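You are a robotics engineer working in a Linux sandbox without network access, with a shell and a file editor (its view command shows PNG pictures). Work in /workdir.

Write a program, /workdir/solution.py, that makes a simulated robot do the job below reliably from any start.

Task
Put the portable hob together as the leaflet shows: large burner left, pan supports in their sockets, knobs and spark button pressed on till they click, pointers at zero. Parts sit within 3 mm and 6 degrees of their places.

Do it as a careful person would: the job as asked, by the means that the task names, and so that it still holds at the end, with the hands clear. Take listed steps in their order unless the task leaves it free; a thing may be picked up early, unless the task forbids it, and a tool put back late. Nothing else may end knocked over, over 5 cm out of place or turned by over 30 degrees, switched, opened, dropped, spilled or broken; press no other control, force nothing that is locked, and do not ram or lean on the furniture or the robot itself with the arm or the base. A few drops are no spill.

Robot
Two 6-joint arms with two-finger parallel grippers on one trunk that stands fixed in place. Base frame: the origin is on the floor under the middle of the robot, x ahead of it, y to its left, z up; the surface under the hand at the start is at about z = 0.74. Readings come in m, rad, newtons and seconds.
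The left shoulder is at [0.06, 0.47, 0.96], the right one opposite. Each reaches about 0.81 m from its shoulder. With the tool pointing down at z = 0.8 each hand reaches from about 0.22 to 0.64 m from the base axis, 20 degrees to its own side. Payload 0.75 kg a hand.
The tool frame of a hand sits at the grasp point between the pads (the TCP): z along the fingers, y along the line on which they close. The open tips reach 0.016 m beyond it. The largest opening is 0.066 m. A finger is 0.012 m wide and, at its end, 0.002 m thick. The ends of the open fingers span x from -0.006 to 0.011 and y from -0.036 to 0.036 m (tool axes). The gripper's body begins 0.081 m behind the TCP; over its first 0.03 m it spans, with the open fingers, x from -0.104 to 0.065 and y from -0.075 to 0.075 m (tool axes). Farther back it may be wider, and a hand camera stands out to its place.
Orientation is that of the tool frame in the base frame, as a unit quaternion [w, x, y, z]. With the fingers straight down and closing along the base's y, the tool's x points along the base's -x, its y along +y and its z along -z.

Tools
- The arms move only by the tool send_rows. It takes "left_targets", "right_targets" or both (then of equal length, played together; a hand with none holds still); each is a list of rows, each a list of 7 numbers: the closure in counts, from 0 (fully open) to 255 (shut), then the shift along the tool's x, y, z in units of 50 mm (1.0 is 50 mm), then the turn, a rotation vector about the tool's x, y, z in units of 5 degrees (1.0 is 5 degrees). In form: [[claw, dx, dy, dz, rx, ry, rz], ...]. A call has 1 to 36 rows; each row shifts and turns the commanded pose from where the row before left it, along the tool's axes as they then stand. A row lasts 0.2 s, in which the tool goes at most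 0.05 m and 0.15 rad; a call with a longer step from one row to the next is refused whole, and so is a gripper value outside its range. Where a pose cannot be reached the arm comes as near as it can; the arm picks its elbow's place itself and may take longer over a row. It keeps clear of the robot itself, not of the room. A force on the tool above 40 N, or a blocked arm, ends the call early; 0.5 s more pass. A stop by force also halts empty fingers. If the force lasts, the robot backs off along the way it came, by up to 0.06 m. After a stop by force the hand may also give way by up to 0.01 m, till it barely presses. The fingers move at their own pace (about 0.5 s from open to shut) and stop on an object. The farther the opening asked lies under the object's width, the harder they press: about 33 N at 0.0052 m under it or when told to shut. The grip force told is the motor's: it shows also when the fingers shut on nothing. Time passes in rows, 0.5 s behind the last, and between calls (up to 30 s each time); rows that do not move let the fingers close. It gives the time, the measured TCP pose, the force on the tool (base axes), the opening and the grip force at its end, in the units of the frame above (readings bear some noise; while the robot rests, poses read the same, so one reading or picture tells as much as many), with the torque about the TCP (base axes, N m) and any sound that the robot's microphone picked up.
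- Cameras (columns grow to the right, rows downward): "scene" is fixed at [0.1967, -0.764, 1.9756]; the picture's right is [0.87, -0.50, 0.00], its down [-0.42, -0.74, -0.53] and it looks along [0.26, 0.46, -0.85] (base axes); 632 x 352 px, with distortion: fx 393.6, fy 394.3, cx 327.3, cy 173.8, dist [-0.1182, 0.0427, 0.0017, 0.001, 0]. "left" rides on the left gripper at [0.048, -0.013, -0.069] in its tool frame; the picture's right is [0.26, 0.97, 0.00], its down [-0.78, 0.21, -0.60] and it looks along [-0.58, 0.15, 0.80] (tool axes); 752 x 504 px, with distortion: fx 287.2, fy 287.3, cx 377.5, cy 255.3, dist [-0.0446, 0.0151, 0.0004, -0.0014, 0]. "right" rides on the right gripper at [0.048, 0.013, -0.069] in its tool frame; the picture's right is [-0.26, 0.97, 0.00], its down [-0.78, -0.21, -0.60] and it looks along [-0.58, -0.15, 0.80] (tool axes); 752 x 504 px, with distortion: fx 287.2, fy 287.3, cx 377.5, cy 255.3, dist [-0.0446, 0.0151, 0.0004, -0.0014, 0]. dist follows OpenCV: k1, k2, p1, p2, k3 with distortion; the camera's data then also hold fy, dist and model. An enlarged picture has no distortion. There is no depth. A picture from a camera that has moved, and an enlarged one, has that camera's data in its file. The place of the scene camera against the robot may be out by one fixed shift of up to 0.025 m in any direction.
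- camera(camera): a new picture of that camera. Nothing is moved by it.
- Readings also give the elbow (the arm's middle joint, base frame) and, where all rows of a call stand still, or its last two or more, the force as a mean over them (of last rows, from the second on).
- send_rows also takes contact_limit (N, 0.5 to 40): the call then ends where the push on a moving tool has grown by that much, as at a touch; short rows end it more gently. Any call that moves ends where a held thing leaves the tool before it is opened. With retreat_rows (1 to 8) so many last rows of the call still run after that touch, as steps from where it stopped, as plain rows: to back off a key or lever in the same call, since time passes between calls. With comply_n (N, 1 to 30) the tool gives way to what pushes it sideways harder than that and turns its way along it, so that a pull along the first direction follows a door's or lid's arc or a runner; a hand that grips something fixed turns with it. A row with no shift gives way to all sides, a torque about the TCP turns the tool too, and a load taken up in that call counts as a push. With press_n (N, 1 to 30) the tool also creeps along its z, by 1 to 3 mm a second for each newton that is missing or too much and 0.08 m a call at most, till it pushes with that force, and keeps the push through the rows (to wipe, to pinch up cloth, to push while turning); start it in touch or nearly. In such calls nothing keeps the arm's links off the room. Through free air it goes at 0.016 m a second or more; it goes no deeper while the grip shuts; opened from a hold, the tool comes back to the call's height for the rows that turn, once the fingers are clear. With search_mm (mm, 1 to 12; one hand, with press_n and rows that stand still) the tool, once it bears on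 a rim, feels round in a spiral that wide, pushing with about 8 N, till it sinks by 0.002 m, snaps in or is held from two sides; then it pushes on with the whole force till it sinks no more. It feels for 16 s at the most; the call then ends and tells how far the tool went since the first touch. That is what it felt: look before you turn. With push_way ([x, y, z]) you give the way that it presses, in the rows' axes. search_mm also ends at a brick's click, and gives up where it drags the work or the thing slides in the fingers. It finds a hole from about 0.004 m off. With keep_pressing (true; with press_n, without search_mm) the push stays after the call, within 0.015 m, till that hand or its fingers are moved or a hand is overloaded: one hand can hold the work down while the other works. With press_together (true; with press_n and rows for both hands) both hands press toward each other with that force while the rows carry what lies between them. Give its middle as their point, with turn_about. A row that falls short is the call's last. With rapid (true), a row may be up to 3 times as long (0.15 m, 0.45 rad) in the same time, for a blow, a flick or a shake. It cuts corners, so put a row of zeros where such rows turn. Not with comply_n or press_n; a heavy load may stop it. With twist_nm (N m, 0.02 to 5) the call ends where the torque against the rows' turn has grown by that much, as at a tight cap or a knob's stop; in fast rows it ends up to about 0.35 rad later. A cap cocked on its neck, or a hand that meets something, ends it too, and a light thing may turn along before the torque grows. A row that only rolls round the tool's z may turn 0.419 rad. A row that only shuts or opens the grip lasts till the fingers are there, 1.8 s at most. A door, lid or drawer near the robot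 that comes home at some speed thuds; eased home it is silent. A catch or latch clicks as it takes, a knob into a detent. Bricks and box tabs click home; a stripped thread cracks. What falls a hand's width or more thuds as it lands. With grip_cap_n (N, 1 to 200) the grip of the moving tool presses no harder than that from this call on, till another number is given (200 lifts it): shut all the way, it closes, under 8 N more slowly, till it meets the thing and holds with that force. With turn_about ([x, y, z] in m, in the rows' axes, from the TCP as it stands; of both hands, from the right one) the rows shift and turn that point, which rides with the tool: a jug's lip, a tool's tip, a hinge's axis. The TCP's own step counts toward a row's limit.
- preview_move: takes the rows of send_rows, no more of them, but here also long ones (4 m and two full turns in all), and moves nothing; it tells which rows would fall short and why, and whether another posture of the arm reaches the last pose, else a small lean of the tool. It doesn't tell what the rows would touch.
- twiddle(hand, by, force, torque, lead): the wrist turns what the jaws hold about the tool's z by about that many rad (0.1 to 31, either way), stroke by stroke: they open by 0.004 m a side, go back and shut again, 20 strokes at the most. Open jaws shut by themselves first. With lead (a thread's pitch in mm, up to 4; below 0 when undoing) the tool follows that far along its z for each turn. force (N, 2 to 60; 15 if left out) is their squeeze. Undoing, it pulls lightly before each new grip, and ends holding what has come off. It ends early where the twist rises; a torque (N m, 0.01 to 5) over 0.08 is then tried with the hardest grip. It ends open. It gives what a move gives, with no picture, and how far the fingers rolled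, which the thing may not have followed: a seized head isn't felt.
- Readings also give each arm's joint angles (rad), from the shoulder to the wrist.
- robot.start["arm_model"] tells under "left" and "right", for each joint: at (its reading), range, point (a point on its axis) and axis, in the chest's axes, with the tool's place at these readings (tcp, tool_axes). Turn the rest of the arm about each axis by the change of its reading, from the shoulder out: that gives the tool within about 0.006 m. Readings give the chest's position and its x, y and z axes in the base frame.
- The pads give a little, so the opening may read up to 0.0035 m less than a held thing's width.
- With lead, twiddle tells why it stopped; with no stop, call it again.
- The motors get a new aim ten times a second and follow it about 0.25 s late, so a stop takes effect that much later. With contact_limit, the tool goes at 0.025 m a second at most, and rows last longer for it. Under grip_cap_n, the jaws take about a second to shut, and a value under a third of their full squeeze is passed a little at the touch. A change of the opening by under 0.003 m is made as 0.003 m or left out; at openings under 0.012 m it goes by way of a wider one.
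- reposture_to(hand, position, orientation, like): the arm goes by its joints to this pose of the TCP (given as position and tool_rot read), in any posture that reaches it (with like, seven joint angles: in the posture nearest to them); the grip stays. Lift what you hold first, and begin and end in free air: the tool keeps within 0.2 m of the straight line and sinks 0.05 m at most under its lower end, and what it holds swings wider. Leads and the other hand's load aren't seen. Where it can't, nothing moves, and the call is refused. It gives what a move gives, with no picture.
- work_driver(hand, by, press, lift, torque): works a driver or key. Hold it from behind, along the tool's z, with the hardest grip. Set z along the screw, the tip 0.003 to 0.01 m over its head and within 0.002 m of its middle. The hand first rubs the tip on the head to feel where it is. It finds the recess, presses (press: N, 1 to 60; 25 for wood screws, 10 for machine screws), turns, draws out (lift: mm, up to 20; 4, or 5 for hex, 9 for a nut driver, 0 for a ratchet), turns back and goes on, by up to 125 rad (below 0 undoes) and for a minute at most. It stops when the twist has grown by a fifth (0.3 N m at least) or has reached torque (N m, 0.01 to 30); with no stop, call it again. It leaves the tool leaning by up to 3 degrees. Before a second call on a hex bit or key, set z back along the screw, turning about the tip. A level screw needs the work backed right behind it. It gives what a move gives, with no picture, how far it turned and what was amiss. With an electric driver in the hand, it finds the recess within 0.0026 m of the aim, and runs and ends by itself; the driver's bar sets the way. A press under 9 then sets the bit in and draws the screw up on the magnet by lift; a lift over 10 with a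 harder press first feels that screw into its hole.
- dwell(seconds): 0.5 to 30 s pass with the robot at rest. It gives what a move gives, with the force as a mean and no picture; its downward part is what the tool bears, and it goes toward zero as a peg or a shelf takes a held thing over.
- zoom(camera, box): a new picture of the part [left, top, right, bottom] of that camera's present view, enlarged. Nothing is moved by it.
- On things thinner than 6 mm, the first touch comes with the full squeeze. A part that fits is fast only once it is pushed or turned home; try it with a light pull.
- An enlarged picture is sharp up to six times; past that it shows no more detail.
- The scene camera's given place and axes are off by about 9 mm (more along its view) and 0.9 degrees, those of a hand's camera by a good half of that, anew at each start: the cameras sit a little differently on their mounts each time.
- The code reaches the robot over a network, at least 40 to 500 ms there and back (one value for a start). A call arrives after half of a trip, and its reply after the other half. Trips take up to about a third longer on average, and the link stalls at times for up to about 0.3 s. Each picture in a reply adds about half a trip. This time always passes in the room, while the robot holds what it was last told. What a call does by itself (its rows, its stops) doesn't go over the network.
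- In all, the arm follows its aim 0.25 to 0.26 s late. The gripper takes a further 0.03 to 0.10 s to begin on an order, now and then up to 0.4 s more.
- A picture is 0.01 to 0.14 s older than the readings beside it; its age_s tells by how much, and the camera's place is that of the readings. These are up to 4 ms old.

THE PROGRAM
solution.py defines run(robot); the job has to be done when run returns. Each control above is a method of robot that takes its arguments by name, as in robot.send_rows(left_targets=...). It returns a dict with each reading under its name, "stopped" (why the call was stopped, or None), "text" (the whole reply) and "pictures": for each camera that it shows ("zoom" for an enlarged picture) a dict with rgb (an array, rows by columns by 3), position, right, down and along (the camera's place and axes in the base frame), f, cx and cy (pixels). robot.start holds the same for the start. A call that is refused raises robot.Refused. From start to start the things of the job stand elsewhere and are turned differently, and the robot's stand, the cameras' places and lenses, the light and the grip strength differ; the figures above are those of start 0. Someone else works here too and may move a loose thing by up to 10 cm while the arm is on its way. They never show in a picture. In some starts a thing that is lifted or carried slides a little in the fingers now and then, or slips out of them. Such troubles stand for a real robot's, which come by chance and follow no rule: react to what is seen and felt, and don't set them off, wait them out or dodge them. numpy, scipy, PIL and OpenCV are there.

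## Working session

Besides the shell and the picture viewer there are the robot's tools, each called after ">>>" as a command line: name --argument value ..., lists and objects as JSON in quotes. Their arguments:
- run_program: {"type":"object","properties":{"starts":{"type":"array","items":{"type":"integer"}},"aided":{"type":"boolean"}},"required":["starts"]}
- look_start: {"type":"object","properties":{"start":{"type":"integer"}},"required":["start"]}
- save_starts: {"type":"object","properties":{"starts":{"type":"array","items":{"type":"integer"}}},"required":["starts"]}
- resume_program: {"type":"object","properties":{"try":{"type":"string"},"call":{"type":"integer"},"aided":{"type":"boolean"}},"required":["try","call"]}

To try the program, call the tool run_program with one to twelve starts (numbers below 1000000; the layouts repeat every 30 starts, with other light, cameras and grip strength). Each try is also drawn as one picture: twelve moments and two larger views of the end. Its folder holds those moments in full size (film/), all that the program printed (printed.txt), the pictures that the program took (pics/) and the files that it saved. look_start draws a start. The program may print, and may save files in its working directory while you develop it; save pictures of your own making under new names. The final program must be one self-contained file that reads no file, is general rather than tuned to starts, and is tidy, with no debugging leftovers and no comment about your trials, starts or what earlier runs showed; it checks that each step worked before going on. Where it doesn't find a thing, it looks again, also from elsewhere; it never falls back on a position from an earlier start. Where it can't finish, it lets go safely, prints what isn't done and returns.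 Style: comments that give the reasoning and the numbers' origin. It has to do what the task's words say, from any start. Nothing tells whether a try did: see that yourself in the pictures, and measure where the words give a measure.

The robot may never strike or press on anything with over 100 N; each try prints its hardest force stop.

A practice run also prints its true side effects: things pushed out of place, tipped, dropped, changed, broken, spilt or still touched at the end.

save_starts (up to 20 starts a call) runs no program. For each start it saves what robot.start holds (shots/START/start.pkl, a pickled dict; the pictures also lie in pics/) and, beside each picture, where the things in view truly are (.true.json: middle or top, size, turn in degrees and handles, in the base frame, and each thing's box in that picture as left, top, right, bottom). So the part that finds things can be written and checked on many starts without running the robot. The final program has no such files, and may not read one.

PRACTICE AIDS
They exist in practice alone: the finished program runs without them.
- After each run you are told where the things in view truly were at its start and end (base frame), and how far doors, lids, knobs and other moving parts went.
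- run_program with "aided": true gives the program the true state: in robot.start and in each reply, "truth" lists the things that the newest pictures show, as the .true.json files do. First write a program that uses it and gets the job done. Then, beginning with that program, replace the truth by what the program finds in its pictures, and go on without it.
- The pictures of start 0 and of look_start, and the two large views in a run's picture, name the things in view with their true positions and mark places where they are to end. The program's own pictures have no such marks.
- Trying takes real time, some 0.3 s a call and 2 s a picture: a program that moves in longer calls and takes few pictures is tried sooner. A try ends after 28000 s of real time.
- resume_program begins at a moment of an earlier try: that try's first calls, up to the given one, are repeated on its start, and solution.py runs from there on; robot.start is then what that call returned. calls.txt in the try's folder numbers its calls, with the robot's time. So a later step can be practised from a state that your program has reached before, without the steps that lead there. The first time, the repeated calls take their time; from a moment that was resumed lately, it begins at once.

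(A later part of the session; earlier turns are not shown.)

```bash
cd /workdir && wc -l src/*.py && cat src/a_geom.py src/b_view.py
```

```text
   92 src/a_geom.py
  231 src/b_view.py
  114 src/c_hob.py
  276 src/c_parts.py
   41 src/d_hand.py
  258 src/e_arm.py
  136 src/f_room.py
  290 src/g_job.py
 1438 total
import copy
from functools import partial

import cv2
import numpy as np
from scipy import ndimage
from scipy.optimize import least_squares
from scipy.spatial.transform import Rotation

DEG = np.pi / 180
UP = np.array([0.0, 0.0, 1.0])
FULL_OPENING = 66.0


# ---------------------------------------------------------------- geometry
# Lengths are in mm, angles in rad, poses are 4 x 4 matrices (or stacks of them).

def shift(x, y=None, z=None):
    """A translation, given as one vector or as three numbers."""
    v = np.asarray(x, float) if y is None else np.stack(np.broadcast_arrays(x, y, z), -1)
    T = np.tile(np.eye(4), v.shape[:-1] + (1, 1))
    T[..., :3, 3] = v
    return T


def turn(axis, angle):
    """A rotation about the coordinate axis 0, 1 or 2."""
    i, j = (axis + 1) % 3, (axis + 2) % 3
    T = np.tile(np.eye(4), np.shape(angle) + (1, 1))
    T[..., i, i] = T[..., j, j] = np.cos(angle)
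    T[..., j, i] = np.sin(angle)
    T[..., i, j] = -np.sin(angle)
    return T


def pose_of(x):
    """The pose with rotation vector x[:3] and translation x[3:]."""
    T = shift(x[..., 3:])
    T[..., :3, :3] = Rotation.from_rotvec(x[..., :3]).as_matrix()
    return T


def vector_of(T):
    """The inverse of pose_of."""
    return np.concatenate([Rotation.from_matrix(T[..., :3, :3]).as_rotvec(), T[..., :3, 3]], -1)


def inv(T):
    return np.linalg.inv(T)


def apply(T, X):
    return X @ np.swapaxes(T[..., :3, :3], -1, -2) + (T[..., None, :3, 3] if T.ndim > 2 else T[:3, 3])


def norm(v):
    return np.linalg.norm(v, axis=-1)


def unit(v):
    return v / np.maximum(norm(v), 1e-9)[..., None]


def wrap(angle, period=2 * np.pi):
    return (angle + period / 2) % period - period / 2


def yaw_of(T):
    return np.arctan2(T[..., 1, 0], T[..., 0, 0])


def tilt_of(T):
    return np.arccos(np.clip(T[..., 2, 2], -1, 1))


def upright(T):
    """The same place and heading, without tilt."""
    return shift(T[..., :3, 3]) @ turn(2, yaw_of(T))


def leaning(azimuth, lean, roll=0.0):
    """Fingers down, leaning toward the azimuth. Roll 0 puts the camera on the side the hand comes from."""
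    return turn(2, azimuth) @ turn(1, np.pi - lean) @ turn(2, roll)


def grid(*axes):
    return np.stack(np.meshgrid(*axes, indexing='ij'), -1).reshape(-1, len(axes))


def ring_points(radius, z, count):
    a = np.arange(count) * 2 * np.pi / count
    return np.c_[radius * np.cos(a), radius * np.sin(a), np.full(count, z)]


# ---------------------------------------------------------------- outlines and pictures
# An outline is an array with one row per edge point: place (3), tangent (3), contrast (1).
# Contrast +1: as the camera sees it, the picture is darker to the left of the tangent (inside a
# loop that runs anticlockwise); -1: lighter there; 0: either.

def circle(radius, z, contrast=0, count=48, centre=(0, 0)):
    X = ring_points(radius, z, count)
    return np.c_[X + [*centre, 0], np.cross(UP, X) / radius, np.full(count, contrast)]


def line(a, b, contrast=0, count=4, inset=0.2):
    a, b = np.array(a, float), np.array(b, float)
    s = np.linspace(inset, 1 - inset, count)[:, None]
    return np.c_[a + s * (b - a), np.tile(unit(b - a), (count, 1)), np.full(count, contrast)]


def polygon(corners, z, contrast, count=4):
    ends = [[x, y, z] for x, y in corners]
    return np.vstack([line(a, b, contrast, count) for a, b in zip(ends, ends[1:] + ends[:1])])


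def facing(rim, eye, taper=0.0):
    """Which points of a level circle on a cylinder or a cone are on the side that faces the eye."""
    return np.sum((np.cross(rim[:, 3:6], UP) + taper * UP) * (eye - rim[:, :3]), axis=1) > 0


def drum(radius, bottom, top, eye, contrast=0, count=48, centre=(0, 0)):
    """The silhouette of an upright cylinder: the near half of its foot, the far half of its top."""
    rim = circle(radius, top, contrast, count, centre)
    rim[facing(rim, eye), 2] = bottom
    return rim


def moved(T, outline):
    return np.c_[apply(T, outline[:, :3]), outline[:, 3:6] @ T[:3, :3].T, outline[:, 6]]


def prism(radius, bottom, top):
    """A cylinder as a convex solid: rows (n, d) with n . x <= d inside."""
    sides = np.c_[ring_points(1, 0, 16), np.full(16, radius)]
    return np.vstack([sides, [0, 0, 1, top], [0, 0, -1, -bottom]])


def hidden_by(solid, eye, X):
    """Which points the convex solid hides from the eye."""
    rate = (X - eye) @ solid[:, :3].T
    meet = (solid[:, 3] - solid[:, :3] @ eye) / np.where(np.abs(rate) < 1e-9, 1e-9, rate)
    enter = np.where(rate <= -1e-9, meet, 0).max(-1)
    leave = np.where(rate > -1e-9, meet, 1).min(-1)
    return np.maximum(enter, 0) < np.minimum(leave, 1)


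def slope_of(rgb, blur):
    """The gradient of the colour that changes most, scaled to length 1 at clear edges and 0 in the grain."""
    smooth = cv2.GaussianBlur(rgb, (0, 0), blur)
    g = np.stack([cv2.Sobel(smooth, cv2.CV_32F, 1, 0), cv2.Sobel(smooth, cv2.CV_32F, 0, 1)], -1)
    best = np.argmax(np.sum(g * g, axis=-1), axis=-1)
    step = np.take_along_axis(g, best[..., None, None], axis=2)[:, :, 0] * (blur * 2.5 / 8)    # in grey levels
    return np.float32(step / (norm(step) + 15)[..., None])


class View:
    """An undistorted picture, the pose of its camera and the things that block its sight."""

    def __init__(self, picture, camera, blinds=()):
        self.rgb = picture['rgb'].astype(np.float32)
        self.f = picture['f']
        self.centre = np.array([picture['cx'], picture['cy']]) - 0.5   # pixel 0 has its middle at 0.5
        self.camera, self.eye = camera, camera[:3, 3]
        self.blinds = list(blinds)                                     # pairs of a pose and hides(eye, points)
        self.slopes = {}

    def behind(self, blinds):
        """The same view with more things in the way."""
        view = copy.copy(self)
        view.blinds = self.blinds + blinds
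        return view

    def project(self, X):
        c = (X - self.eye) @ self.camera[:3, :3]
        return c[..., :2] / np.maximum(c[..., 2:], 1e-3) * self.f + self.centre

    def rays(self, pixels):
        return np.c_[(pixels - self.centre) / self.f, np.ones(len(pixels))] @ self.camera[:3, :3].T

    def on_level(self, pixels, z):
        rays = self.rays(pixels)
        return self.eye + rays * ((z - self.eye[2]) / np.minimum(rays[:, 2:], -1e-3))

    def scale(self, X):
        """Pixels per mm at a place."""
        return self.f / max((X - self.eye) @ self.camera[:3, 2], 1.0)

    def sees(self, X):
        u = self.project(X)
        seen = np.all((u > 3) & (u < np.array(self.rgb.shape[1::-1]) - 4), axis=-1)
        for T, hides in self.blinds:
            back = inv(T)
            seen &= ~hides(apply(back, self.eye), apply(back, X))
        return seen

    def sample(self, pixels, image=None):
        image = self.rgb if image is None else image
        flat = np.clip(pixels, -9, 9999).reshape(-1, pixels.shape[-2], 2).astype(np.float32)
        found = cv2.remap(image, flat, None, cv2.INTER_LINEAR, borderMode=cv2.BORDER_REPLICATE)
        return found.reshape(pixels.shape[:-1] + image.shape[2:])

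    def colours(self, X):
        """The colours at those of the points that are in sight."""
        X = X[self.sees(X)]
        return self.sample(self.project(X)) if len(X) else np.zeros((0, 3))

    def normals(self, outline):
        """Where an outline lies in the picture, and the direction to the right of each tangent."""
        u = self.project(outline[:, :3])
        t = unit(self.project(outline[:, :3] + 0.01 * outline[:, 3:6]) - u)
        return u, np.c_[-t[:, 1], t[:, 0]]

    def reduced(self, factor):
        """The same view, blurred and shrunk by a factor below 1."""
        if factor >= 1:
            return self
        rgb = cv2.GaussianBlur(self.rgb, (0, 0), 1 / factor)
        rgb = cv2.warpAffine(rgb, np.diag([factor, factor, 0])[:2], tuple(int(n * factor) for n in rgb.shape[1::-1]))
        cx, cy = self.centre * factor + 0.5
        return View({'rgb': rgb, 'f': self.f * factor, 'cx': cx, 'cy': cy}, self.camera, self.blinds)

    def slope(self, blur):
        blur = max(round(blur * 2) / 2, 1.0)
        if blur not in self.slopes:
            self.slopes[blur] = slope_of(self.rgb, blur)
        return self.slopes[blur]

    def match(self, outline, motions, blur):
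        """How well the outline lies on edges of the picture (0 to 1) after each of the motions."""
        _, normal = self.normals(outline)
        g = self.sample(self.project(apply(motions, outline[:, :3])), self.slope(blur))
        along = np.sum(g * normal, axis=-1)
        across = np.abs(g[..., 0] * normal[:, 1] - g[..., 1] * normal[:, 0])
        return np.mean(np.where(outline[:, 6] == 0, np.abs(along), along * outline[:, 6]) - across, axis=1)

    def edges(self, outline, reach):
        """The strongest edge within reach (pixels) across each point: pixel, normal, and whether it is clear."""
        u, normal = self.normals(outline)
        steps = np.arange(-np.ceil(reach) - 3, np.ceil(reach) + 3.1, 0.5)
        along = np.c_[normal[:, 1], -normal[:, 0]]
        path = u[:, None] + normal[:, None] * steps[:, None]
        profile = sum(self.sample(path + k * along[:, None]) for k in (-1, 0, 1)) / 3
        g = ndimage.gaussian_filter1d(profile, 1.8, axis=1, order=1, mode='nearest') * 2
        contrast = outline[:, 6:]
        g = np.where(contrast == 0, np.sqrt(np.mean(g * g, axis=2)), g.mean(axis=2) * contrast)
        peak = (g[:, 6:-6] >= g[:, 5:-7]) & (g[:, 6:-6] >= g[:, 7:-5])
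        k = 6 + np.argmax(g[:, 6:-6] * peak / (1 + (steps[6:-6] / reach) ** 2), axis=1)
        before, top, after = (g[np.arange(len(u)), k + d] for d in (-1, 0, 1))
        offset = steps[k] + 0.25 * (before - after) / np.minimum(before - 2 * top + after, -1e-6)
        clear = (top > 1.5) & (top >= before) & (top >= after)
        return u + normal * offset[:, None], normal, clear


class Fit:
    """The pose of a model that lays its outline on the edges of a picture.

    model(eye) gives the outline in the model's frame. The start pose is trusted as far as sigma says
    (three turns and three shifts in the axes of the frame `about`, by default the model's own), and
    up to twice as far is searched. `support` is the share of the outline in sight that lies on edges.
    """

    EDGE_NOISE = 0.6   # pixels; neighbouring points share their errors, so more than their scatter

    def __init__(self, view, model, start, sigma, about=None, search=True):
        self.view, self.model = view, model
        self.frame = first = start if about is None else about
        self.in_frame = inv(first) @ start
        self.support, self.count, self.information = 0.0, 0, np.zeros((6, 6))
        if search:
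            self._search(2 * np.array(sigma, float))
        for reach in (5, 3, 2, 2):
            self._refine(first, np.array(sigma, float), reach)

    @property
    def pose(self):
        return self.frame @ self.in_frame

    def outline(self):
        outline = moved(self.pose, self.model(apply(inv(self.pose), self.view.eye)))
        return outline[self.view.sees(outline[:, :3])]

    def _rates(self, own, normal):
        """How far points of the frame move across their edges, in pixels, with each turn and shift."""
        to_camera = inv(self.view.camera) @ self.frame
        c = apply(to_camera, own)
        push = np.c_[normal, -np.sum(normal * c[:, :2], axis=1) / c[:, 2]] * (self.view.f / c[:, 2:]) @ to_camera[:3, :3]
        return np.c_[np.cross(own, push), push]

    def _search(self, span):
        """Coarse to fine: each round tries a grid of up to 2500 poses, evenly spaced in the picture."""
        for _ in range(6):
            outline = self.outline()
            outline = outline[::1 + len(outline) // 160]
            if len(outline) < 12:
                return
            rates = self._rates(apply(inv(self.frame), outline[:, :3]), self.view.normals(outline)[1])
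            pixels = span * np.sqrt(np.mean(rates ** 2, axis=0))
            step = 1.5
            while np.prod(2 * np.round(pixels / step) + 1) > 2500:
                step *= 1.1
            counts = np.round(pixels / step).astype(int)
            frames = self.frame @ pose_of(grid(*[np.arange(-n, n + 1) * s / max(n, 1) for s, n in zip(span, counts)]))
            self.frame = frames[np.argmax(self.view.match(outline, frames @ inv(self.frame), 0.7 * step))]
            if step < 2:
                return
            span = span * np.minimum(1, 1.2 * step / np.maximum(pixels, 1e-9))

    def _refine(self, first, sigma, reach):
        view, outline = self.view, self.outline()
        if len(outline) < 12:
            self.support, self.count = 0.0, 0
            return
        pixel, normal, clear = view.edges(outline, reach)
        own = apply(inv(self.frame), outline[:, :3])
        for _ in range(3):
            miss = np.sum((view.project(apply(self.frame, own)) - pixel) * normal, axis=1)
            J = self._rates(own, normal)
            weight = clear / (1 + (miss / (0.4 * reach)) ** 2) ** 2 / self.EDGE_NOISE ** 2
            self.information = J.T @ (J * weight[:, None])
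            gradient = J.T @ (weight * miss) + vector_of(inv(first) @ self.frame) / sigma ** 2
            self.frame = self.frame @ pose_of(-np.linalg.solve(self.information + np.diag(sigma ** -2), gradient))
        self.count = int(np.sum(clear & (np.abs(miss) < 1.0)))
        self.support = self.count / len(outline)
```

```bash
cd /workdir && cat src/c_hob.py src/c_parts.py
```

```text
# ---------------------------------------------------------------- the hob
# Its frame lies on its top, midway between the burners, x to the back and y to the left.
# All sizes of the hob and its parts were measured in enlarged pictures.

TABLE = 740.0            # height of the work surface, from the robot's description
BOARD = TABLE + 8        # the boards that the parts lie on
HOB_TOP = TABLE + 57
LEFT, RIGHT = 90.0, -90.0          # y of the burners and of their knobs
SOCKET = 48.1                      # the sockets lie this far from a burner in x and in y
SPINDLE_X = -120.0
SOCKETS = [(x, y + dy) for y in (LEFT, RIGHT) for x in (SOCKET, -SOCKET) for dy in (SOCKET, -SOCKET)]
HOB_MIDDLE, HOB_HALF = np.array([-23, 0, -30]), np.array([129, 185, 30])           # its body
HOB_COLUMNS = np.array([(0, y, 19, 16) for y in (LEFT, RIGHT)] + [(x, y, 7, 6.5) for x, y in SOCKETS]
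                       + [(SPINDLE_X, y, 3, 12) for y in (LEFT, 0, RIGHT)])         # x, y, radius, height
LEAFLET_X = 135.0                  # the foot of the leaflet is at least this far back
DARK_SPOTS = np.array(SOCKETS + [(-89.7, y) for y in (LEFT, RIGHT)])             # sockets and printed zeros
RED_SPOTS = np.array([(x, y + dy) for y in (LEFT, RIGHT) for x, dy in ((-117.2, 27.15), (-143, 0))])


def on_table(hob):
    """The hob's pose with the height and the level that the table gives it."""
    return shift(hob[0, 3], hob[1, 3], HOB_TOP) @ turn(2, yaw_of(hob))


def over_hob(X):
    """Which points, given in the hob's frame, lie over its top."""
    return np.all(np.abs(X - HOB_MIDDLE)[..., :2] < HOB_HALF[:2], axis=-1)


def hob_hides(eye, X):
    """Which points the hob's body and the burners' bosses hide from the eye."""
    body = np.c_[np.vstack([np.eye(3), -np.eye(3)]), np.r_[HOB_HALF + HOB_MIDDLE - [0, 0, 5], HOB_HALF - HOB_MIDDLE]]
    bosses = [hidden_by(prism(21, 0, 17), eye - [0, y, 0], X - [0, y, 0]) for y in (LEFT, RIGHT)]
    return np.any([hidden_by(body, eye, X), *bosses], axis=0)


def hob_marks():
    """The printed zero and the two red flames round each spindle."""
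    a = np.arange(20) * np.pi / 10
    rounded = np.c_[np.cos(a), np.sin(a)]
    rounded = np.sign(rounded) * np.abs(rounded) ** (2 / 2.6) * [6.25, 4.13]     # a superellipse
    marks = []
    for y in (LEFT, RIGHT):
        marks.append(polygon(rounded + [-89.7, y + 0.4], 0, 1, 1))
        for dy, tip, widest, end, half in ((27.15, -107.9, -119.9, -123.7, 4.4), (0.05, -137.2, -144.4, -147.1, 2.23)):
            marks.append(polygon([(tip, y + dy), (widest, y + dy + half), (end, y + dy), (widest, y + dy - half)], 0, 1))
    return np.vstack(marks)


HOB_MARKS = hob_marks()


def hob_outline(eye):
    bosses = [circle(r, 15.8, contrast, 32, (0, y)) for y in (LEFT, RIGHT) for r, contrast in ((17.5, 0), (11.9, 1))]
    return np.vstack([HOB_MARKS] + bosses + [drum(6.95, 0, 6.45, eye, 1, 32, centre) for centre in SOCKETS])


def spots_on_white(view):
    """The pixels of small dark and of small red spots on a white ground."""
    grey = view.rgb.mean(axis=2)
    ground = cv2.morphologyEx(cv2.GaussianBlur(grey, (0, 0), 1), cv2.MORPH_CLOSE, np.ones((61, 61)))
    red, green = view.rgb[..., 0], view.rgb[..., 1]
    is_red = (red - green > 0.25 * ground) & (red > 1.5 * green)
    kinds = []
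    for mask in ((grey < 0.55 * ground) & ~is_red, is_red):
        _, _, stats, middles = cv2.connectedComponentsWithStats(ndimage.binary_fill_holes(mask).astype(np.uint8))
        spots = []
        for (_, _, width, height, area), middle in zip(stats[1:], middles[1:]):
            if 10 <= area <= 4000 and area > 0.3 * width * height:
                round_it = middle + ring_points(0.5 * max(width, height) + 4, 0, 16)[:, :2]
                colour = np.median(view.sample(round_it), axis=0)
                if colour.min() > max(0.75 * colour.max(), 70):
                    spots.append(middle)
        kinds.append(np.array(spots).reshape(-1, 2))
    return kinds


def find_hob(view):
    """The hob's pose from its pattern of spots, wherever it stands and with a camera some degrees off."""
    dark, red = spots_on_white(view)
    pixels = np.vstack([dark, red])
    if len(pixels) < 6:
        return None
    seen = view.on_level(pixels, HOB_TOP)[:, :2] @ [1, 1j]
    model = np.vstack([DARK_SPOTS, RED_SPOTS]) @ [1, 1j]
    other_kind = (np.arange(len(model)) < len(DARK_SPOTS))[:, None] != (np.arange(len(seen)) < len(dark))
    # Two pairs of spots fix a turn, a shift and a scale; the other spots vote.
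    m, s = np.nonzero(~other_kind)
    i, j = np.triu_indices(len(m), 1)
    apart = np.abs(model[m[j]] - model[m[i]]) > 80
    i, j = i[apart], j[apart]
    factor = (seen[s[j]] - seen[s[i]]) / (model[m[j]] - model[m[i]])
    likely = (np.abs(np.abs(factor) - 1) < 0.25) & (factor.real > 0)       # the knobs face the robot
    if not likely.any():
        return None
    factor, origin = factor[likely], (seen[s[i]] - factor * model[m[i]])[likely]
    misses = np.abs((origin[:, None] + factor[:, None] * model)[..., None] - seen) + 1e3 * other_kind
    best = np.argmax(np.maximum(0, 1 - (misses.min(axis=2) / 14) ** 2).sum(axis=1))
    hit = misses[best].min(axis=1) < 14
    if hit.sum() < 6:
        return None
    spots = np.c_[model.real, model.imag, 3.0 * (np.arange(len(model)) < len(SOCKETS))][hit]
    pixels = pixels[misses[best].argmin(axis=1)][hit]
    start = shift(origin[best].real, origin[best].imag, HOB_TOP) @ turn(2, np.angle(factor[best]))
    sigma = np.array([0.1, 0.1, 0.3, 50, 50, 30])

    def errors(x):
        return np.r_[(view.project(apply(start @ pose_of(x), spots)) - pixels).ravel(), x / sigma]

    rough = start @ pose_of(least_squares(errors, np.zeros(6), loss='soft_l1', x_scale=sigma).x)
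    fit = Fit(view, hob_outline, rough, sigma, search=False)
    return fit if fit.support > 0.5 and fit.count > 80 else None


# ---------------------------------------------------------------- the parts
# A part's frame lies in the middle of its underside, with z up.

def brightness(colours):
    return float(np.median(colours.max(axis=1))) if len(colours) else np.nan


def tint(colours):
    """The median colour over its strongest channel."""
    colour = np.median(colours, axis=0) + 4 if len(colours) else np.full(3, np.nan)
    return colour / colour.max()


def bar_outline(middle, tangent, width, height, eye):
    """Both silhouette edges of a dark level bar of rectangular section."""
    side = np.cross(tangent, UP)
    right = np.cross(tangent, eye - middle)
    corner = side * np.sign(np.sum(right * side, axis=1))[:, None] * width / 2 + UP * np.sign(right[:, 2:]) * height / 2
    return np.vstack([np.c_[middle + s * corner, tangent, np.full(len(middle), s)] for s in (1, -1)])


class Kind:
    """A sort of part. The defaults are those of a round one that is pinched across its diameter."""

    symmetry = 0          # 0: round; n: the same after 1/n of a turn
    sharpest = 3.0        # pixels per mm beyond which detail only disturbs the outline
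    clicks = False        # whether it is pressed home
    entry = 5.0           # how far above its seat it meets what guides it
    sway = 0.2            # the largest turn in the fingers that a picture can tell
    approach = -UP        # the way the fingers come in; None: along their own length

    def __init__(self, radius, height, grip_height):
        self.radius, self.height, self.grip_height = radius, height, grip_height
        self.key = radius, height                 # the circle (radius, z) by which it is first spotted
        self.width = 2 * radius                   # between the fingers when it is held
        self.opening = min(self.width + 14, FULL_OPENING)
        self.columns = np.array([[0, 0, radius, height]])

    def hides(self, eye, X):
        return hidden_by(prism(self.radius + 1, 0, self.height + 0.5), eye, X)

    def fills(self, opening):
        """Whether shut fingers at that opening hold it; their pads give by up to 3.5 mm."""
        return max(self.width - 4, 0.6) < opening < self.width + 2

    def grips(self):
        """Grip poses and their costs: a leaning hand reaches farther, and with its camera on top it sees best."""
        lean, roll = grid(np.arange(10, 49, 3) * DEG, [0, np.pi]).T
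        poses = shift(0, 0, self.grip_height) @ leaning(0, lean, roll)
        return poses, np.where(roll > 0, np.abs(lean - 0.4), 1 + 8 * lean)

    def hull(self):
        return np.vstack([ring_points(self.radius, self.height / 2, 12), ring_points(self.radius / 2, 0, 6)])


class Liner(Kind):
    entry, approach = 16.0, None

    def __init__(self):
        super().__init__(57.5, 14.0, 7.5)
        self.key, self.width, self.opening = (56.6, 14.0), 2.0, 10.0

    def outline(self, eye):
        floor = circle(44.7, 2, 0, 64)
        rise = (eye[2] - 2) / np.maximum(np.sum(np.cross(floor[:, 3:6], UP) * (eye - floor[:, :3]), axis=1), 1e-3)
        return np.vstack([circle(57.5, 14, 0, 80), floor[rise > 1.2], circle(19.6, 2, 0, 40)])

    def hides(self, eye, X):
        on_floor = eye + (X - eye) * np.minimum((eye[2] - 2) / (eye[2] - X[:, 2:]), 1)
        return super().hides(eye, X) & (norm(on_floor[:, :2]) > 19) & (X[:, 2] < norm(X[:, :2]).clip(47) - 43)

    def plausible(self, view, T):
        return tint(view.colours(apply(T, ring_points(33, 2, 24)))).min() > 0.7

    def grips(self):
        """Too wide for the hand, it is taken by its wall, which slopes at 47 degrees, 8 mm down from the rim."""
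        return shift(-51.1, 0, self.grip_height) @ leaning(0, 43.3 * DEG, np.array([1, -1]) * np.pi / 2), np.zeros(2)

    def hull(self):
        return np.vstack([ring_points(57.5, 12, 24), ring_points(45, 0, 24), ring_points(25, 0, 8)])


class Head(Kind):
    entry = 16.0

    def __init__(self, radius):
        super().__init__(radius, 33.0, 26.5)

    def outline(self, eye):
        return np.vstack([circle(self.radius, 33, 0, 64), circle(self.radius - 3, 33, 0, 48), circle(7.9, 26.4, 1, 32)])

    def plausible(self, view, T):
        floor = view.colours(apply(T, ring_points(12, 27, 12)))
        return tint(floor).min() > 0.7 and brightness(view.colours(apply(T, ring_points(3, 27, 6)))) < 0.75 * brightness(floor)


class Ring(Kind):
    sharpest = 1.3        # blurs away the teeth, which are 1.7 mm deep
    sway = 0.004          # the teeth and the bore's wall mimic a tilt

    def __init__(self, radius, bore):
        super().__init__(radius, 16.0, 9.0)
        self.bore, self.key = bore, (radius - 0.8, 16.0)

    def outline(self, eye):
        foot = circle(self.bore + 1, 0, 0, 48)
        foot = foot[norm(foot[:, :2] + (eye[:2] - foot[:, :2]) * 16 / eye[2]) < self.bore - 0.5]       # seen through the bore
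        return np.vstack([circle(self.radius - 0.7, 15.5, 0, 72), circle(self.bore + 0.7, 15.5, 0, 48), foot])

    def plausible(self, view, T):
        red, green, blue = tint(view.colours(apply(T, ring_points((self.radius + self.bore) / 2, 16, 24))))
        return red > 0.95 and green > 0.5 and blue < 0.85 * green


class Cap(Kind):
    def __init__(self, radius):
        super().__init__(radius, 13.0, 7.5)
        self.key = radius, 9.5

    def outline(self, eye):
        return drum(self.radius, 5.3, 10.8, eye, 0, 96)

    def plausible(self, view, T):
        """Dark, grey and smooth: other round things have edges inside."""
        X = apply(T, np.vstack([ring_points(self.radius * k, 12, 16) for k in (0.15, 0.3, 0.45, 0.6, 0.75)]))
        top, round_it = view.colours(X), view.colours(apply(T, ring_points(self.radius + 10, 0, 24)))
        if not (tint(top).min() > 0.7 and brightness(top) < 0.85 * brightness(round_it)):
            return False
        return np.mean(norm(view.sample(view.project(X[view.sees(X)]), view.slope(1)))) < 0.43


class Support(Kind):
    """Four legs on a circle of 68 mm, a hoop round them, and a prong inward from the top of each."""

    symmetry, entry = 4, 6.5

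    def __init__(self):
        super().__init__(71.0, 61.0, 52.0)
        self.key, self.width, self.opening = (68.0, 22.5), 4.7, 18.0
        prongs = np.vstack([ring_points(r, 61, 4) for r in np.linspace(39, 68, 5)])
        self.columns = np.insert(np.vstack([prongs, ring_points(68, 26, 48)]), 2, 4.0, axis=1)

    def hides(self, eye, X):
        return np.zeros(len(X), bool)          # its bars are thin

    def outline(self, eye):
        hoop = circle(67.9, 22.5, 0, 72)
        hoop = hoop[np.abs(hoop[:, :2]).min(axis=1) > 8]
        bars = [bar_outline(hoop[:, :3], hoop[:, 3:6], 6, 6, eye)]
        for out in ring_points(1, 0, 4):
            prong = line(36 * out + 57.5 * UP, 65 * out + 57.5 * UP, 0, 8, 0.1)
            bars.append(bar_outline(prong[:, :3], prong[:, 3:6], 4.7, 7, eye))
            leg = np.vstack([line(68 * out + a * UP, 68 * out + b * UP, 0, 5, 0.1) for a, b in ((1, 18), (28, 53))])
            right = 2.9 * unit(np.cross(UP, eye - 68 * out))
            if eye[2] < 5 * norm((eye - 68 * out)[:2]):
                bars += [leg + [*(s * right), 0, 0, 0, s] for s in (1, -1)]
        return np.vstack(bars)

    def plausible(self, view, T):
        hoop, inside = (brightness(view.colours(apply(T, ring_points(r, 22.5, 36)))) for r in (68, 57))
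        return hoop < 0.85 * inside

    def grips(self):
        """By a prong, near its inner end, where the weight has the least lever."""
        lean, roll = grid(np.arange(0, 31, 5) * DEG, [0, np.pi]).T
        return shift(-44, 0, self.grip_height) @ leaning(0, lean, roll), 2 * np.abs(lean - 0.45) + 0.5 * (roll == 0)

    def hull(self):
        return np.vstack([ring_points(68, 0, 4), ring_points(70, 19.5, 24), ring_points(36, 54, 4)])


class Knob(Kind):
    """A round foot with a bar on top; the white pointer lies along x."""

    symmetry, clicks, entry = 1, True, 12.0

    def __init__(self):
        super().__init__(18.0, 27.4, 17.5)
        self.key, self.width, self.opening = (17.0, 6.5), 11.0, 25.0

    def outline(self, eye):
        foot, shoulder = circle(17.9, 0, 1, 72), circle(16.2, 12.7, 1, 72)
        foot = np.where(facing(foot, eye, 0.13)[:, None], foot, shoulder)
        bar = np.array([[1, 0, 0, 17], [-1, 0, 0, 17], [0, 1, 0, 6.5], [0, -1, 0, 6.5], [0, 0, 1, 28], [0, 0, -1, -13]])
        pointer = polygon([(2, -1.63), (13.7, -1.63), (13.7, 1.63), (2, 1.63)], 27.4, -1, 6)
        return np.vstack([foot[~hidden_by(bar, eye, foot[:, :3])], pointer])

    def plausible(self, view, T):
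        foot, round_it = (brightness(view.colours(apply(T, ring_points(r, z, 16)))) for r, z in ((11, 14.7), (28, 0)))
        pointer = view.colours(apply(T, ring_points(9, 27.4, 36)))
        return foot < 0.55 * round_it and pointer.max(initial=0) > 2.5 * foot

    def grips(self):
        """By the bar, which squares it to the hand, with the fingertips just over the foot."""
        lean, roll = grid(np.arange(-30, 31, 5) * DEG, [0, np.pi]).T
        return shift(0, 0, self.grip_height + 5 * np.abs(np.sin(lean))) @ leaning(0, lean, roll), 2 * np.abs(lean)


class Button(Kind):
    clicks, entry = True, 12.0

    def __init__(self):
        super().__init__(9.0, 18.0, 9.0)
        self.key = 9.0, 10.0

    def outline(self, eye):
        return np.vstack([drum(9, 0, 16.2, eye, 0, 48), circle(7.05, 18.2, 0, 24)])

    def plausible(self, view, T):
        red, green, blue = tint(view.colours(apply(T, ring_points(3, 14, 8))))
        return red > 0.95 and max(green, blue) < 0.55

    def grips(self):
        lean, roll = grid(np.arange(0, 41, 5) * DEG, [0, np.pi]).T
        return shift(0, 0, self.grip_height) @ leaning(0, lean, roll), lean + 0.5 * (roll == 0)


def locate(view, kind, start, aside, depth=3.0, tilt=0.008):
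    """Fit a part that stands about upright; aside, depth and tilt say how well its pose is known."""
    view = view.reduced(kind.sharpest / view.scale(start[:3, 3]))
    return Fit(view, kind.outline, start, [tilt, tilt, 0.05 if kind.symmetry else 1e-4, aside, aside, depth])


def locate_held(view, kind, start, grip):
    """Fit a part in the fingers. It is taken to have turned or slid only if that fits clearly better."""
    view = view.reduced(kind.sharpest / view.scale(start[:3, 3]))
    best = None
    for turns, slide in (([0.004, 0.002, 0.004], 1.5), ([0.05, 0.1, 0.04], 1.5), ([0.05, 0.2, 0.04], 5)):
        fit = Fit(view, kind.outline, start, [*np.minimum(turns, kind.sway), slide, 1, slide], about=grip)
        if best is None or fit.support > best.support + 0.07 * slide / 1.5:
            best = fit
    return best


def headings(view, kind, T):
    """The pose turned so that a knob's pointer or a support's prongs lie on those in the picture."""
    if not kind.symmetry:
        return T
    mark = np.array([[6, 0, 27.4], [9, 0, 27.4], [12, 0, 27.4]] if kind.symmetry == 1 else
                    np.vstack([ring_points(r, 60, 4) for r in range(40, 68, 4)]), float)
    turned = T @ turn(2, np.arange(0, 2 * np.pi / kind.symmetry, 1.5 * DEG))
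    light = view.sample(view.project(apply(turned, mark))).max(axis=-1).mean(axis=-1)
    light = ndimage.gaussian_filter1d(light, 2, mode='wrap')
    return turned[np.argmax(light) if kind.symmetry == 1 else np.argmin(light)]


def spot(view, kind, level):
    """All parts of a kind that stand upright at that level: circles of the right size, then checked closely."""
    radius, height = kind.key
    cell, half = 1.5, 280                # the picture is laid flat on the circle's level, 840 mm square
    steps = cell * np.arange(-half, half)
    plane = grid(view.eye[0] + steps, view.eye[1] + steps, [level + height])
    pixels = view.project(plane).reshape(2 * half, 2 * half, 2)
    inside = np.all((pixels > 0) & (pixels < view.rgb.shape[1::-1]), axis=-1)
    gy, gx = np.moveaxis(slope_of(view.sample(pixels), 1.5) * inside[..., None], -1, 0)
    doubled = (gx + 1j * gy) ** 2 / (np.hypot(gx, gy) + 1e-6)     # doubling the angle drops the edge's sign
    reach = np.arange(-int(radius / cell) - 4, int(radius / cell) + 5) * cell
    offset = reach[:, None] + 1j * reach
    bands = (radius - 3.5, radius + 3.5) if kind.symmetry == 4 else (radius,)
    kernel = sum(np.exp(-((np.abs(offset) - band) / 1.5) ** 2) for band in bands)
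    kernel = kernel / kernel.sum() * np.exp(2j * np.angle(offset))
    score = sum(cv2.filter2D(np.float32(part(doubled)), -1, np.float32(part(kernel))) for part in (np.real, np.imag))
    peaks = np.flatnonzero((score > 0.22) & (score == ndimage.maximum_filter(score, int(radius / cell) | 1)))
    fits = []
    for peak in peaks[np.argsort(-score.ravel()[peaks])][:12]:
        T = shift(plane[peak] - height * UP)
        if kind.plausible(view, T):
            fit = locate(view, kind, headings(view, kind, T), 2.5)
            fit = locate(view, kind, headings(view, kind, fit.pose), 1.5) if kind.symmetry else fit
            whole = len(kind.outline(apply(inv(fit.pose), view.eye)))
            sound = fit.support > 0.65 and fit.count > 0.45 * whole and abs(fit.pose[2, 3] - level) < 10
            if sound and kind.plausible(view, fit.pose):
                fits.append(fit)
    return fits
```

```bash
cd /workdir && cat src/g_job.py
```

```text
# ---------------------------------------------------------------- the job

def offset(seat, pose, kind):
    """How far a pose is from a seat: sideways and upward in mm, and turned or tilted in rad."""
    miss = inv(seat) @ pose
    turned = abs(wrap(yaw_of(miss), 2 * np.pi / kind.symmetry)) if kind.symmetry else 0.0
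    return norm(miss[:2, 3]), miss[2, 3], max(tilt_of(miss), turned)


class Job:
    def __init__(self, robot):
        self.room = Room()
        self.arms = [Arm(robot, 'right'), Arm(robot, 'left')]
        self.out = list(self.arms)          # the arms that are not parked
        self.arm = self.arms[0]             # the one that moved last
        self.picked_at = None               # its joint angles where it took what it holds

    # -- getting about

    def travel(self, arm, goal, load=None):
        """Move an arm, after parking the other: they share the room over the hob."""
        for other in [other for other in self.out if other is not arm]:
            self.park(other)
        self.out, self.arm = [arm], arm
        arm.follow(self.room.path(arm, goal, load), pace=42, gain=0.5)

    def park(self, arm):
        home = shift(330, 0.9 * arm.shoulder[1], TABLE + 290) @ leaning(0, 0.1)
        arm.follow(self.room.path(arm, arm.solve(home)[0]), pace=42)
        self.out.remove(arm)

    # -- seeing

    def calibrate(self, arm):
        """Find the hob, and learn from it how far the arm and its camera are from what they read."""
        room, known = self.room, self.room.hob is not None
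        targets = [room.hob[:3, 3]] if known else []
        for target in targets + list(grid([500, 400], [-60, 100, -220], [HOB_TOP])):
            q, steepness = room.vantages(arm, target, [260])
            if len(q):
                self.travel(arm, q[np.argmax(5 * steepness - 0.3 * norm(q - arm.q))])
                fit = find_hob(arm.look())
                if fit:
                    break
        else:
            raise Setback('the hob is not to be seen')
        room.hob = room.hob if known else on_table(fit.pose)
        tried = [arm.q]
        for _ in range(12):
            if fit:
                arm.note_hob(fit)
                room.hob = arm.calibrate(room.hob, 0.01 if known else 50)
            if len(arm.sightings) == 6:
                break
            # Each next view is from the posture least like those before, which tells the errors apart.
            q, _ = room.vantages(arm, apply(room.hob, np.array([-50, 0, 0])), [180, 260], 45)
            novelty = np.min([norm((q - seen) * [3, 3, 3, 1, 2, 1]) for seen in tried], axis=0)
            self.travel(arm, q[np.argmax(novelty - 0.35 * norm(q - arm.q))])
            tried.append(arm.q)
            fit = find_hob(arm.look())
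            if fit and not arm.knows_fingertips:
                arm.find_fingertips()

    def see_hob(self, view):
        """The hob as this picture shows it, which cancels what error the arm still has in this posture."""
        fit = Fit(view.behind(self.room.blinds()), hob_outline, self.room.hob, [0.006, 0.006, 0.006, 3, 3, 1.5])
        return fit.pose if fit.support > 0.6 and fit.count > 20 else self.room.hob

    def accept(self, part, fit):
        """Take over a new measurement of a part."""
        if fit.support < 0.5 or fit.count < 20:
            part.lose()
            raise Setback('it is not where it was expected')
        part.pose = fit.pose

    def see_held(self, arm, part, goal):
        """Measure the held part and the hob in one picture. Returns the goal in the base frame."""
        part.pose = arm.grip @ arm.held
        view = arm.look(np.vstack([apply(part.pose, part.kind.hull()), apply(self.room.hob @ goal, ring_points(80, 0, 12))]))
        self.accept(part, locate_held(view, part.kind, part.pose, arm.grip))
        arm.held = inv(arm.grip) @ part.pose
        return self.see_hob(view) @ goal

    def is_seated(self, part):
        """Measure a part that stands free against the hob; it is seated if well within the task's 3 mm and 6 degrees."""
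        if part.pose is None or not over_hob(apply(inv(self.room.hob), part.pose[:3, 3])):
            return False
        view = self.arm.look(apply(part.pose, ring_points(85, 0, 12)))
        self.accept(part, locate(view.behind(self.room.blinds(part)), part.kind, part.pose, 2, 2, 0.03))
        on_hob = inv(self.see_hob(view)) @ part.pose
        part.pose = self.room.hob @ on_hob
        aside, above, turned = offset(part.seat, on_hob, part.kind)
        return aside < 2.4 and abs(above) < 2.4 and turned < 4.8 * DEG and (part.clicked or not part.kind.clicks)

    def take_stock(self, view):
        """Give each part that is missing a place, if the picture shows one of its kind that is not accounted for.

        Caps are plain discs, which many things resemble. They come last, when the others block the sight.
        """
        room = self.room
        for kind in sorted(dict.fromkeys(part.kind for part in room.parts), key=lambda kind: isinstance(kind, Cap)):
            missing = [part for part in room.parts if part.kind is kind and part.pose is None]
            for level in sorted({BOARD - 2, HOB_TOP} | {HOB_TOP + p.seat[2, 3] for p in missing if p.seat[2, 3] > 10}) if missing else ():
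                fits = spot(view.behind(room.blinds() + [(room.hob, hob_hides)]), kind, level)
                for fit in sorted(fits, key=lambda fit: -fit.support):
                    place = apply(inv(room.hob), fit.pose[:3, 3])
                    taken = any(norm((other.pose - fit.pose)[:2, 3]) < 20 for other in room.others(None) if other.kind is kind)
                    if missing and not taken and over_hob(place) == (level > BOARD) and place[0] < LEAFLET_X + 40:
                        missing.pop(0).pose = upright(fit.pose)

    def search(self, wanted, near=None):
        """Look over the table till those parts are found: first near a place, or else beside the hob."""
        room = self.room
        cells = grid(np.arange(-220, 141, 30), np.arange(-540, 541, 30), [0.0])
        beside = ~over_hob(cells)
        cells = apply(room.hob, cells + np.outer(beside, (BOARD - HOB_TOP) * UP))
        apart = norm(cells[:, None] - cells)
        if near is None:
            hope = np.where(beside & (apart[~beside].min(axis=0) < 290) & (np.abs(cells[:, 1] - room.hob[1, 3]) > 200), 1, 0.05)
        else:
            hope = 0.01 + np.exp(-(norm((cells - near)[:, :2]) / 110) ** 2)
        for _ in range(24):
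            if all(part.pose is not None for part in wanted):
                break
            nearest = np.argmin([norm(cells - arm.shoulder) for arm in self.arms], axis=0)
            at_work = np.array([arm in self.out for arm in self.arms])
            best = np.argmax((apart < 100) @ hope * (1 + 2 * at_work[nearest]))
            arm = self.arms[nearest[best]]
            q, _ = room.vantages(arm, cells[best], [260, 320])
            hope[apart[best] < 50] *= 0.5
            if len(q):
                seen = in_sight(arm.camera_at(q), cells)
                choice = np.argmax(seen @ hope * (1 - 0.04 * norm(q - arm.q)))
                hope[seen[choice]] *= 0.15
                arm.claw = 0.0
                self.travel(arm, q[choice])
                self.take_stock(arm.look())

    # -- handling

    def route(self, part):
        """The next move for a part: the arm, the goal in the hob's frame, and the grip there and at the part.

        If no arm can take it straight to its seat, it is first put down where one can.
        """
        room, kind = self.room, part.kind

        def best(source, goal):
            return min(((*room.plan(arm, part, source, room.hob @ goal), arm, goal) for arm in self.arms), key=lambda way: way[0])

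        ways = [best(part.pose, part.seat)]
        if ways[0][0] > 7:
            for stop in room.stops(part):
                cost, *way = best(part.pose, stop)
                if np.isfinite(cost):
                    ways.append((cost + best(room.hob @ stop, part.seat)[0], *way))
        cost, *way = min(ways, key=lambda way: way[0])
        if not np.isfinite(cost):
            raise Setback('no arm can take it to its seat')
        return way

    def pick(self, arm, part, hold):
        """Come down on a part in steps, measuring it on the way, and lift it out of what it stands in."""
        kind, planned = part.kind, part.pose[:3, 3]

        def grip(gap):
            """The grip pose, drawn back till the fingertips are that far over the part."""
            T = upright(part.pose) @ hold
            back = -T[:3, 2] if kind.approach is None else -kind.approach
            return T if gap is None else shift(back * (gap + kind.height - kind.grip_height) / back[2]) @ T

        arm.claw = claw_for(kind.opening)
        for gap, span in ((28, 16), (10, 4)):
            self.travel(arm, arm.reach(grip(gap)))
            view = arm.look(apply(part.pose, ring_points(kind.radius + span + 12, kind.height / 2, 12)))
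            self.accept(part, locate(view, kind, upright(part.pose), span / 2, 2))
            if not kind.plausible(view, part.pose):
                part.lose()
                raise Setback('something else lies in its place')
            if norm(part.pose[:3, 3] - planned) > 12:
                raise Setback('it has moved')
        for gap, within in ((6, [4, 1.8, 7]), (None, [2.5, 1.8, 2.2])):
            for _ in range(4):
                if np.all(np.abs((inv(grip(gap)) @ arm.grip)[:3, 3]) < within):
                    break
                arm.follow([arm.reach(grip(gap))], pace=6)
        arm.held, self.picked_at = inv(arm.grip) @ part.pose, arm.q
        arm.set_opening(0)
        if not kind.fills(arm.opening):
            raise Setback('the fingers did not close on it')
        part.clicked, arm.sounds = False, ''
        self.lift(arm, kind.entry + 12)

    def lift(self, arm, height):
        arm.follow([arm.aim(arm.grip[:3, 3] + height * UP)], pace=7, gain=0.3)

    def place(self, arm, part, goal):
        """Lower the held part into its goal and see that it is in.

        It comes down in steps, so that the shoulder's friction always pulls the same way. The first
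        step into the guide is 8 mm, which bears on a rim with 10 N if the part has missed.
        """
        kind = part.kind
        home = -kind.entry - 2

        def over(gap):
            return arm.reach(shift(0, 0, kind.entry + gap) @ seat @ inv(arm.held), arm.held[:3, 3])

        seat = self.room.hob @ goal
        self.travel(arm, over(26), part)
        for _ in range(6):
            seat = self.see_held(arm, part, goal)
            for gap in (15, 7):
                arm.follow([over(gap)])
                seat = self.see_held(arm, part, goal)
            arm.follow([over(2), over(max(home, -8))], pace=4, gain=0)
            seat = self.see_held(arm, part, goal)
            aside, above, _ = offset(seat, part.pose, kind)
            if aside < 2.5 and 2.5 < above < kind.entry - 2.5:
                arm.follow([over(home)], pace=4, gain=0)
                aside, above, _ = offset(self.see_held(arm, part, goal), part.pose, kind)
            if aside < 2.5 and above < max(2.5, kind.entry / 2):
                return
            self.lift(arm, kind.entry + 24 - above)
        raise Setback('it does not go in')

    def press(self, arm, part):
        """Bear down harder and harder till the part snaps onto its spindle; push fits take up to 30 N."""
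        start = arm.q
        for force in (9, 16, 24, 31):
            if 'snap' in arm.sounds or arm.push(start, force):
                break
        arm.follow([arm.q], gain=0)
        part.clicked = 'snap' in arm.sounds

    def release(self, arm, part):
        """Open the fingers and draw them back clear of the part."""
        kind = part.kind
        arm.held = None
        arm.set_opening(kind.opening)
        back = -arm.grip[:3, 2] if kind.approach is None else -kind.approach
        rise = kind.height - kind.grip_height + 24
        arm.follow([arm.aim(arm.grip[:3, 3] + back * rise / back[2])], pace=8, gain=0.3)

    def move(self, part):
        """One leg of a part's way to its seat."""
        start, end, arm, goal = self.route(part)
        self.pick(arm, part, start)
        self.place(arm, part, goal @ end @ inv(start))
        if part.kind.clicks and goal is part.seat:
            self.press(arm, part)
        self.release(arm, part)

    def recover(self, part):
        """After a setback, free the hand. What it still holds goes back to where it was taken from."""
        arm = self.arm
        if arm.held is None:
            return
        if part.kind.fills(arm.opening):
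            self.lift(arm, part.kind.entry + 12)
            self.travel(arm, arm.raised(self.picked_at, part.kind.entry + 12), part)
            arm.follow([self.picked_at], pace=5)
        part.pose = arm.grip @ arm.held
        part.lose()
        self.release(arm, part)

    def install(self, part):
        """Bring a part into its seat, starting afresh after each setback."""
        for _ in range(14):
            try:
                self.recover(part)
                if part.pose is None:
                    self.search([part], part.lost_at)
                else:
                    self.move(part)
                part.fitted = self.is_seated(part)
            except Setback as setback:
                print('%s: %s' % (part.name, setback))
            if part.fitted:
                return
        raise Setback('the %s could not be fitted' % part.name)

    def prepare(self):
        for arm in self.arms:
            arm.restart()
        for arm in self.arms:
            self.calibrate(arm)
        self.search(self.room.parts)
```

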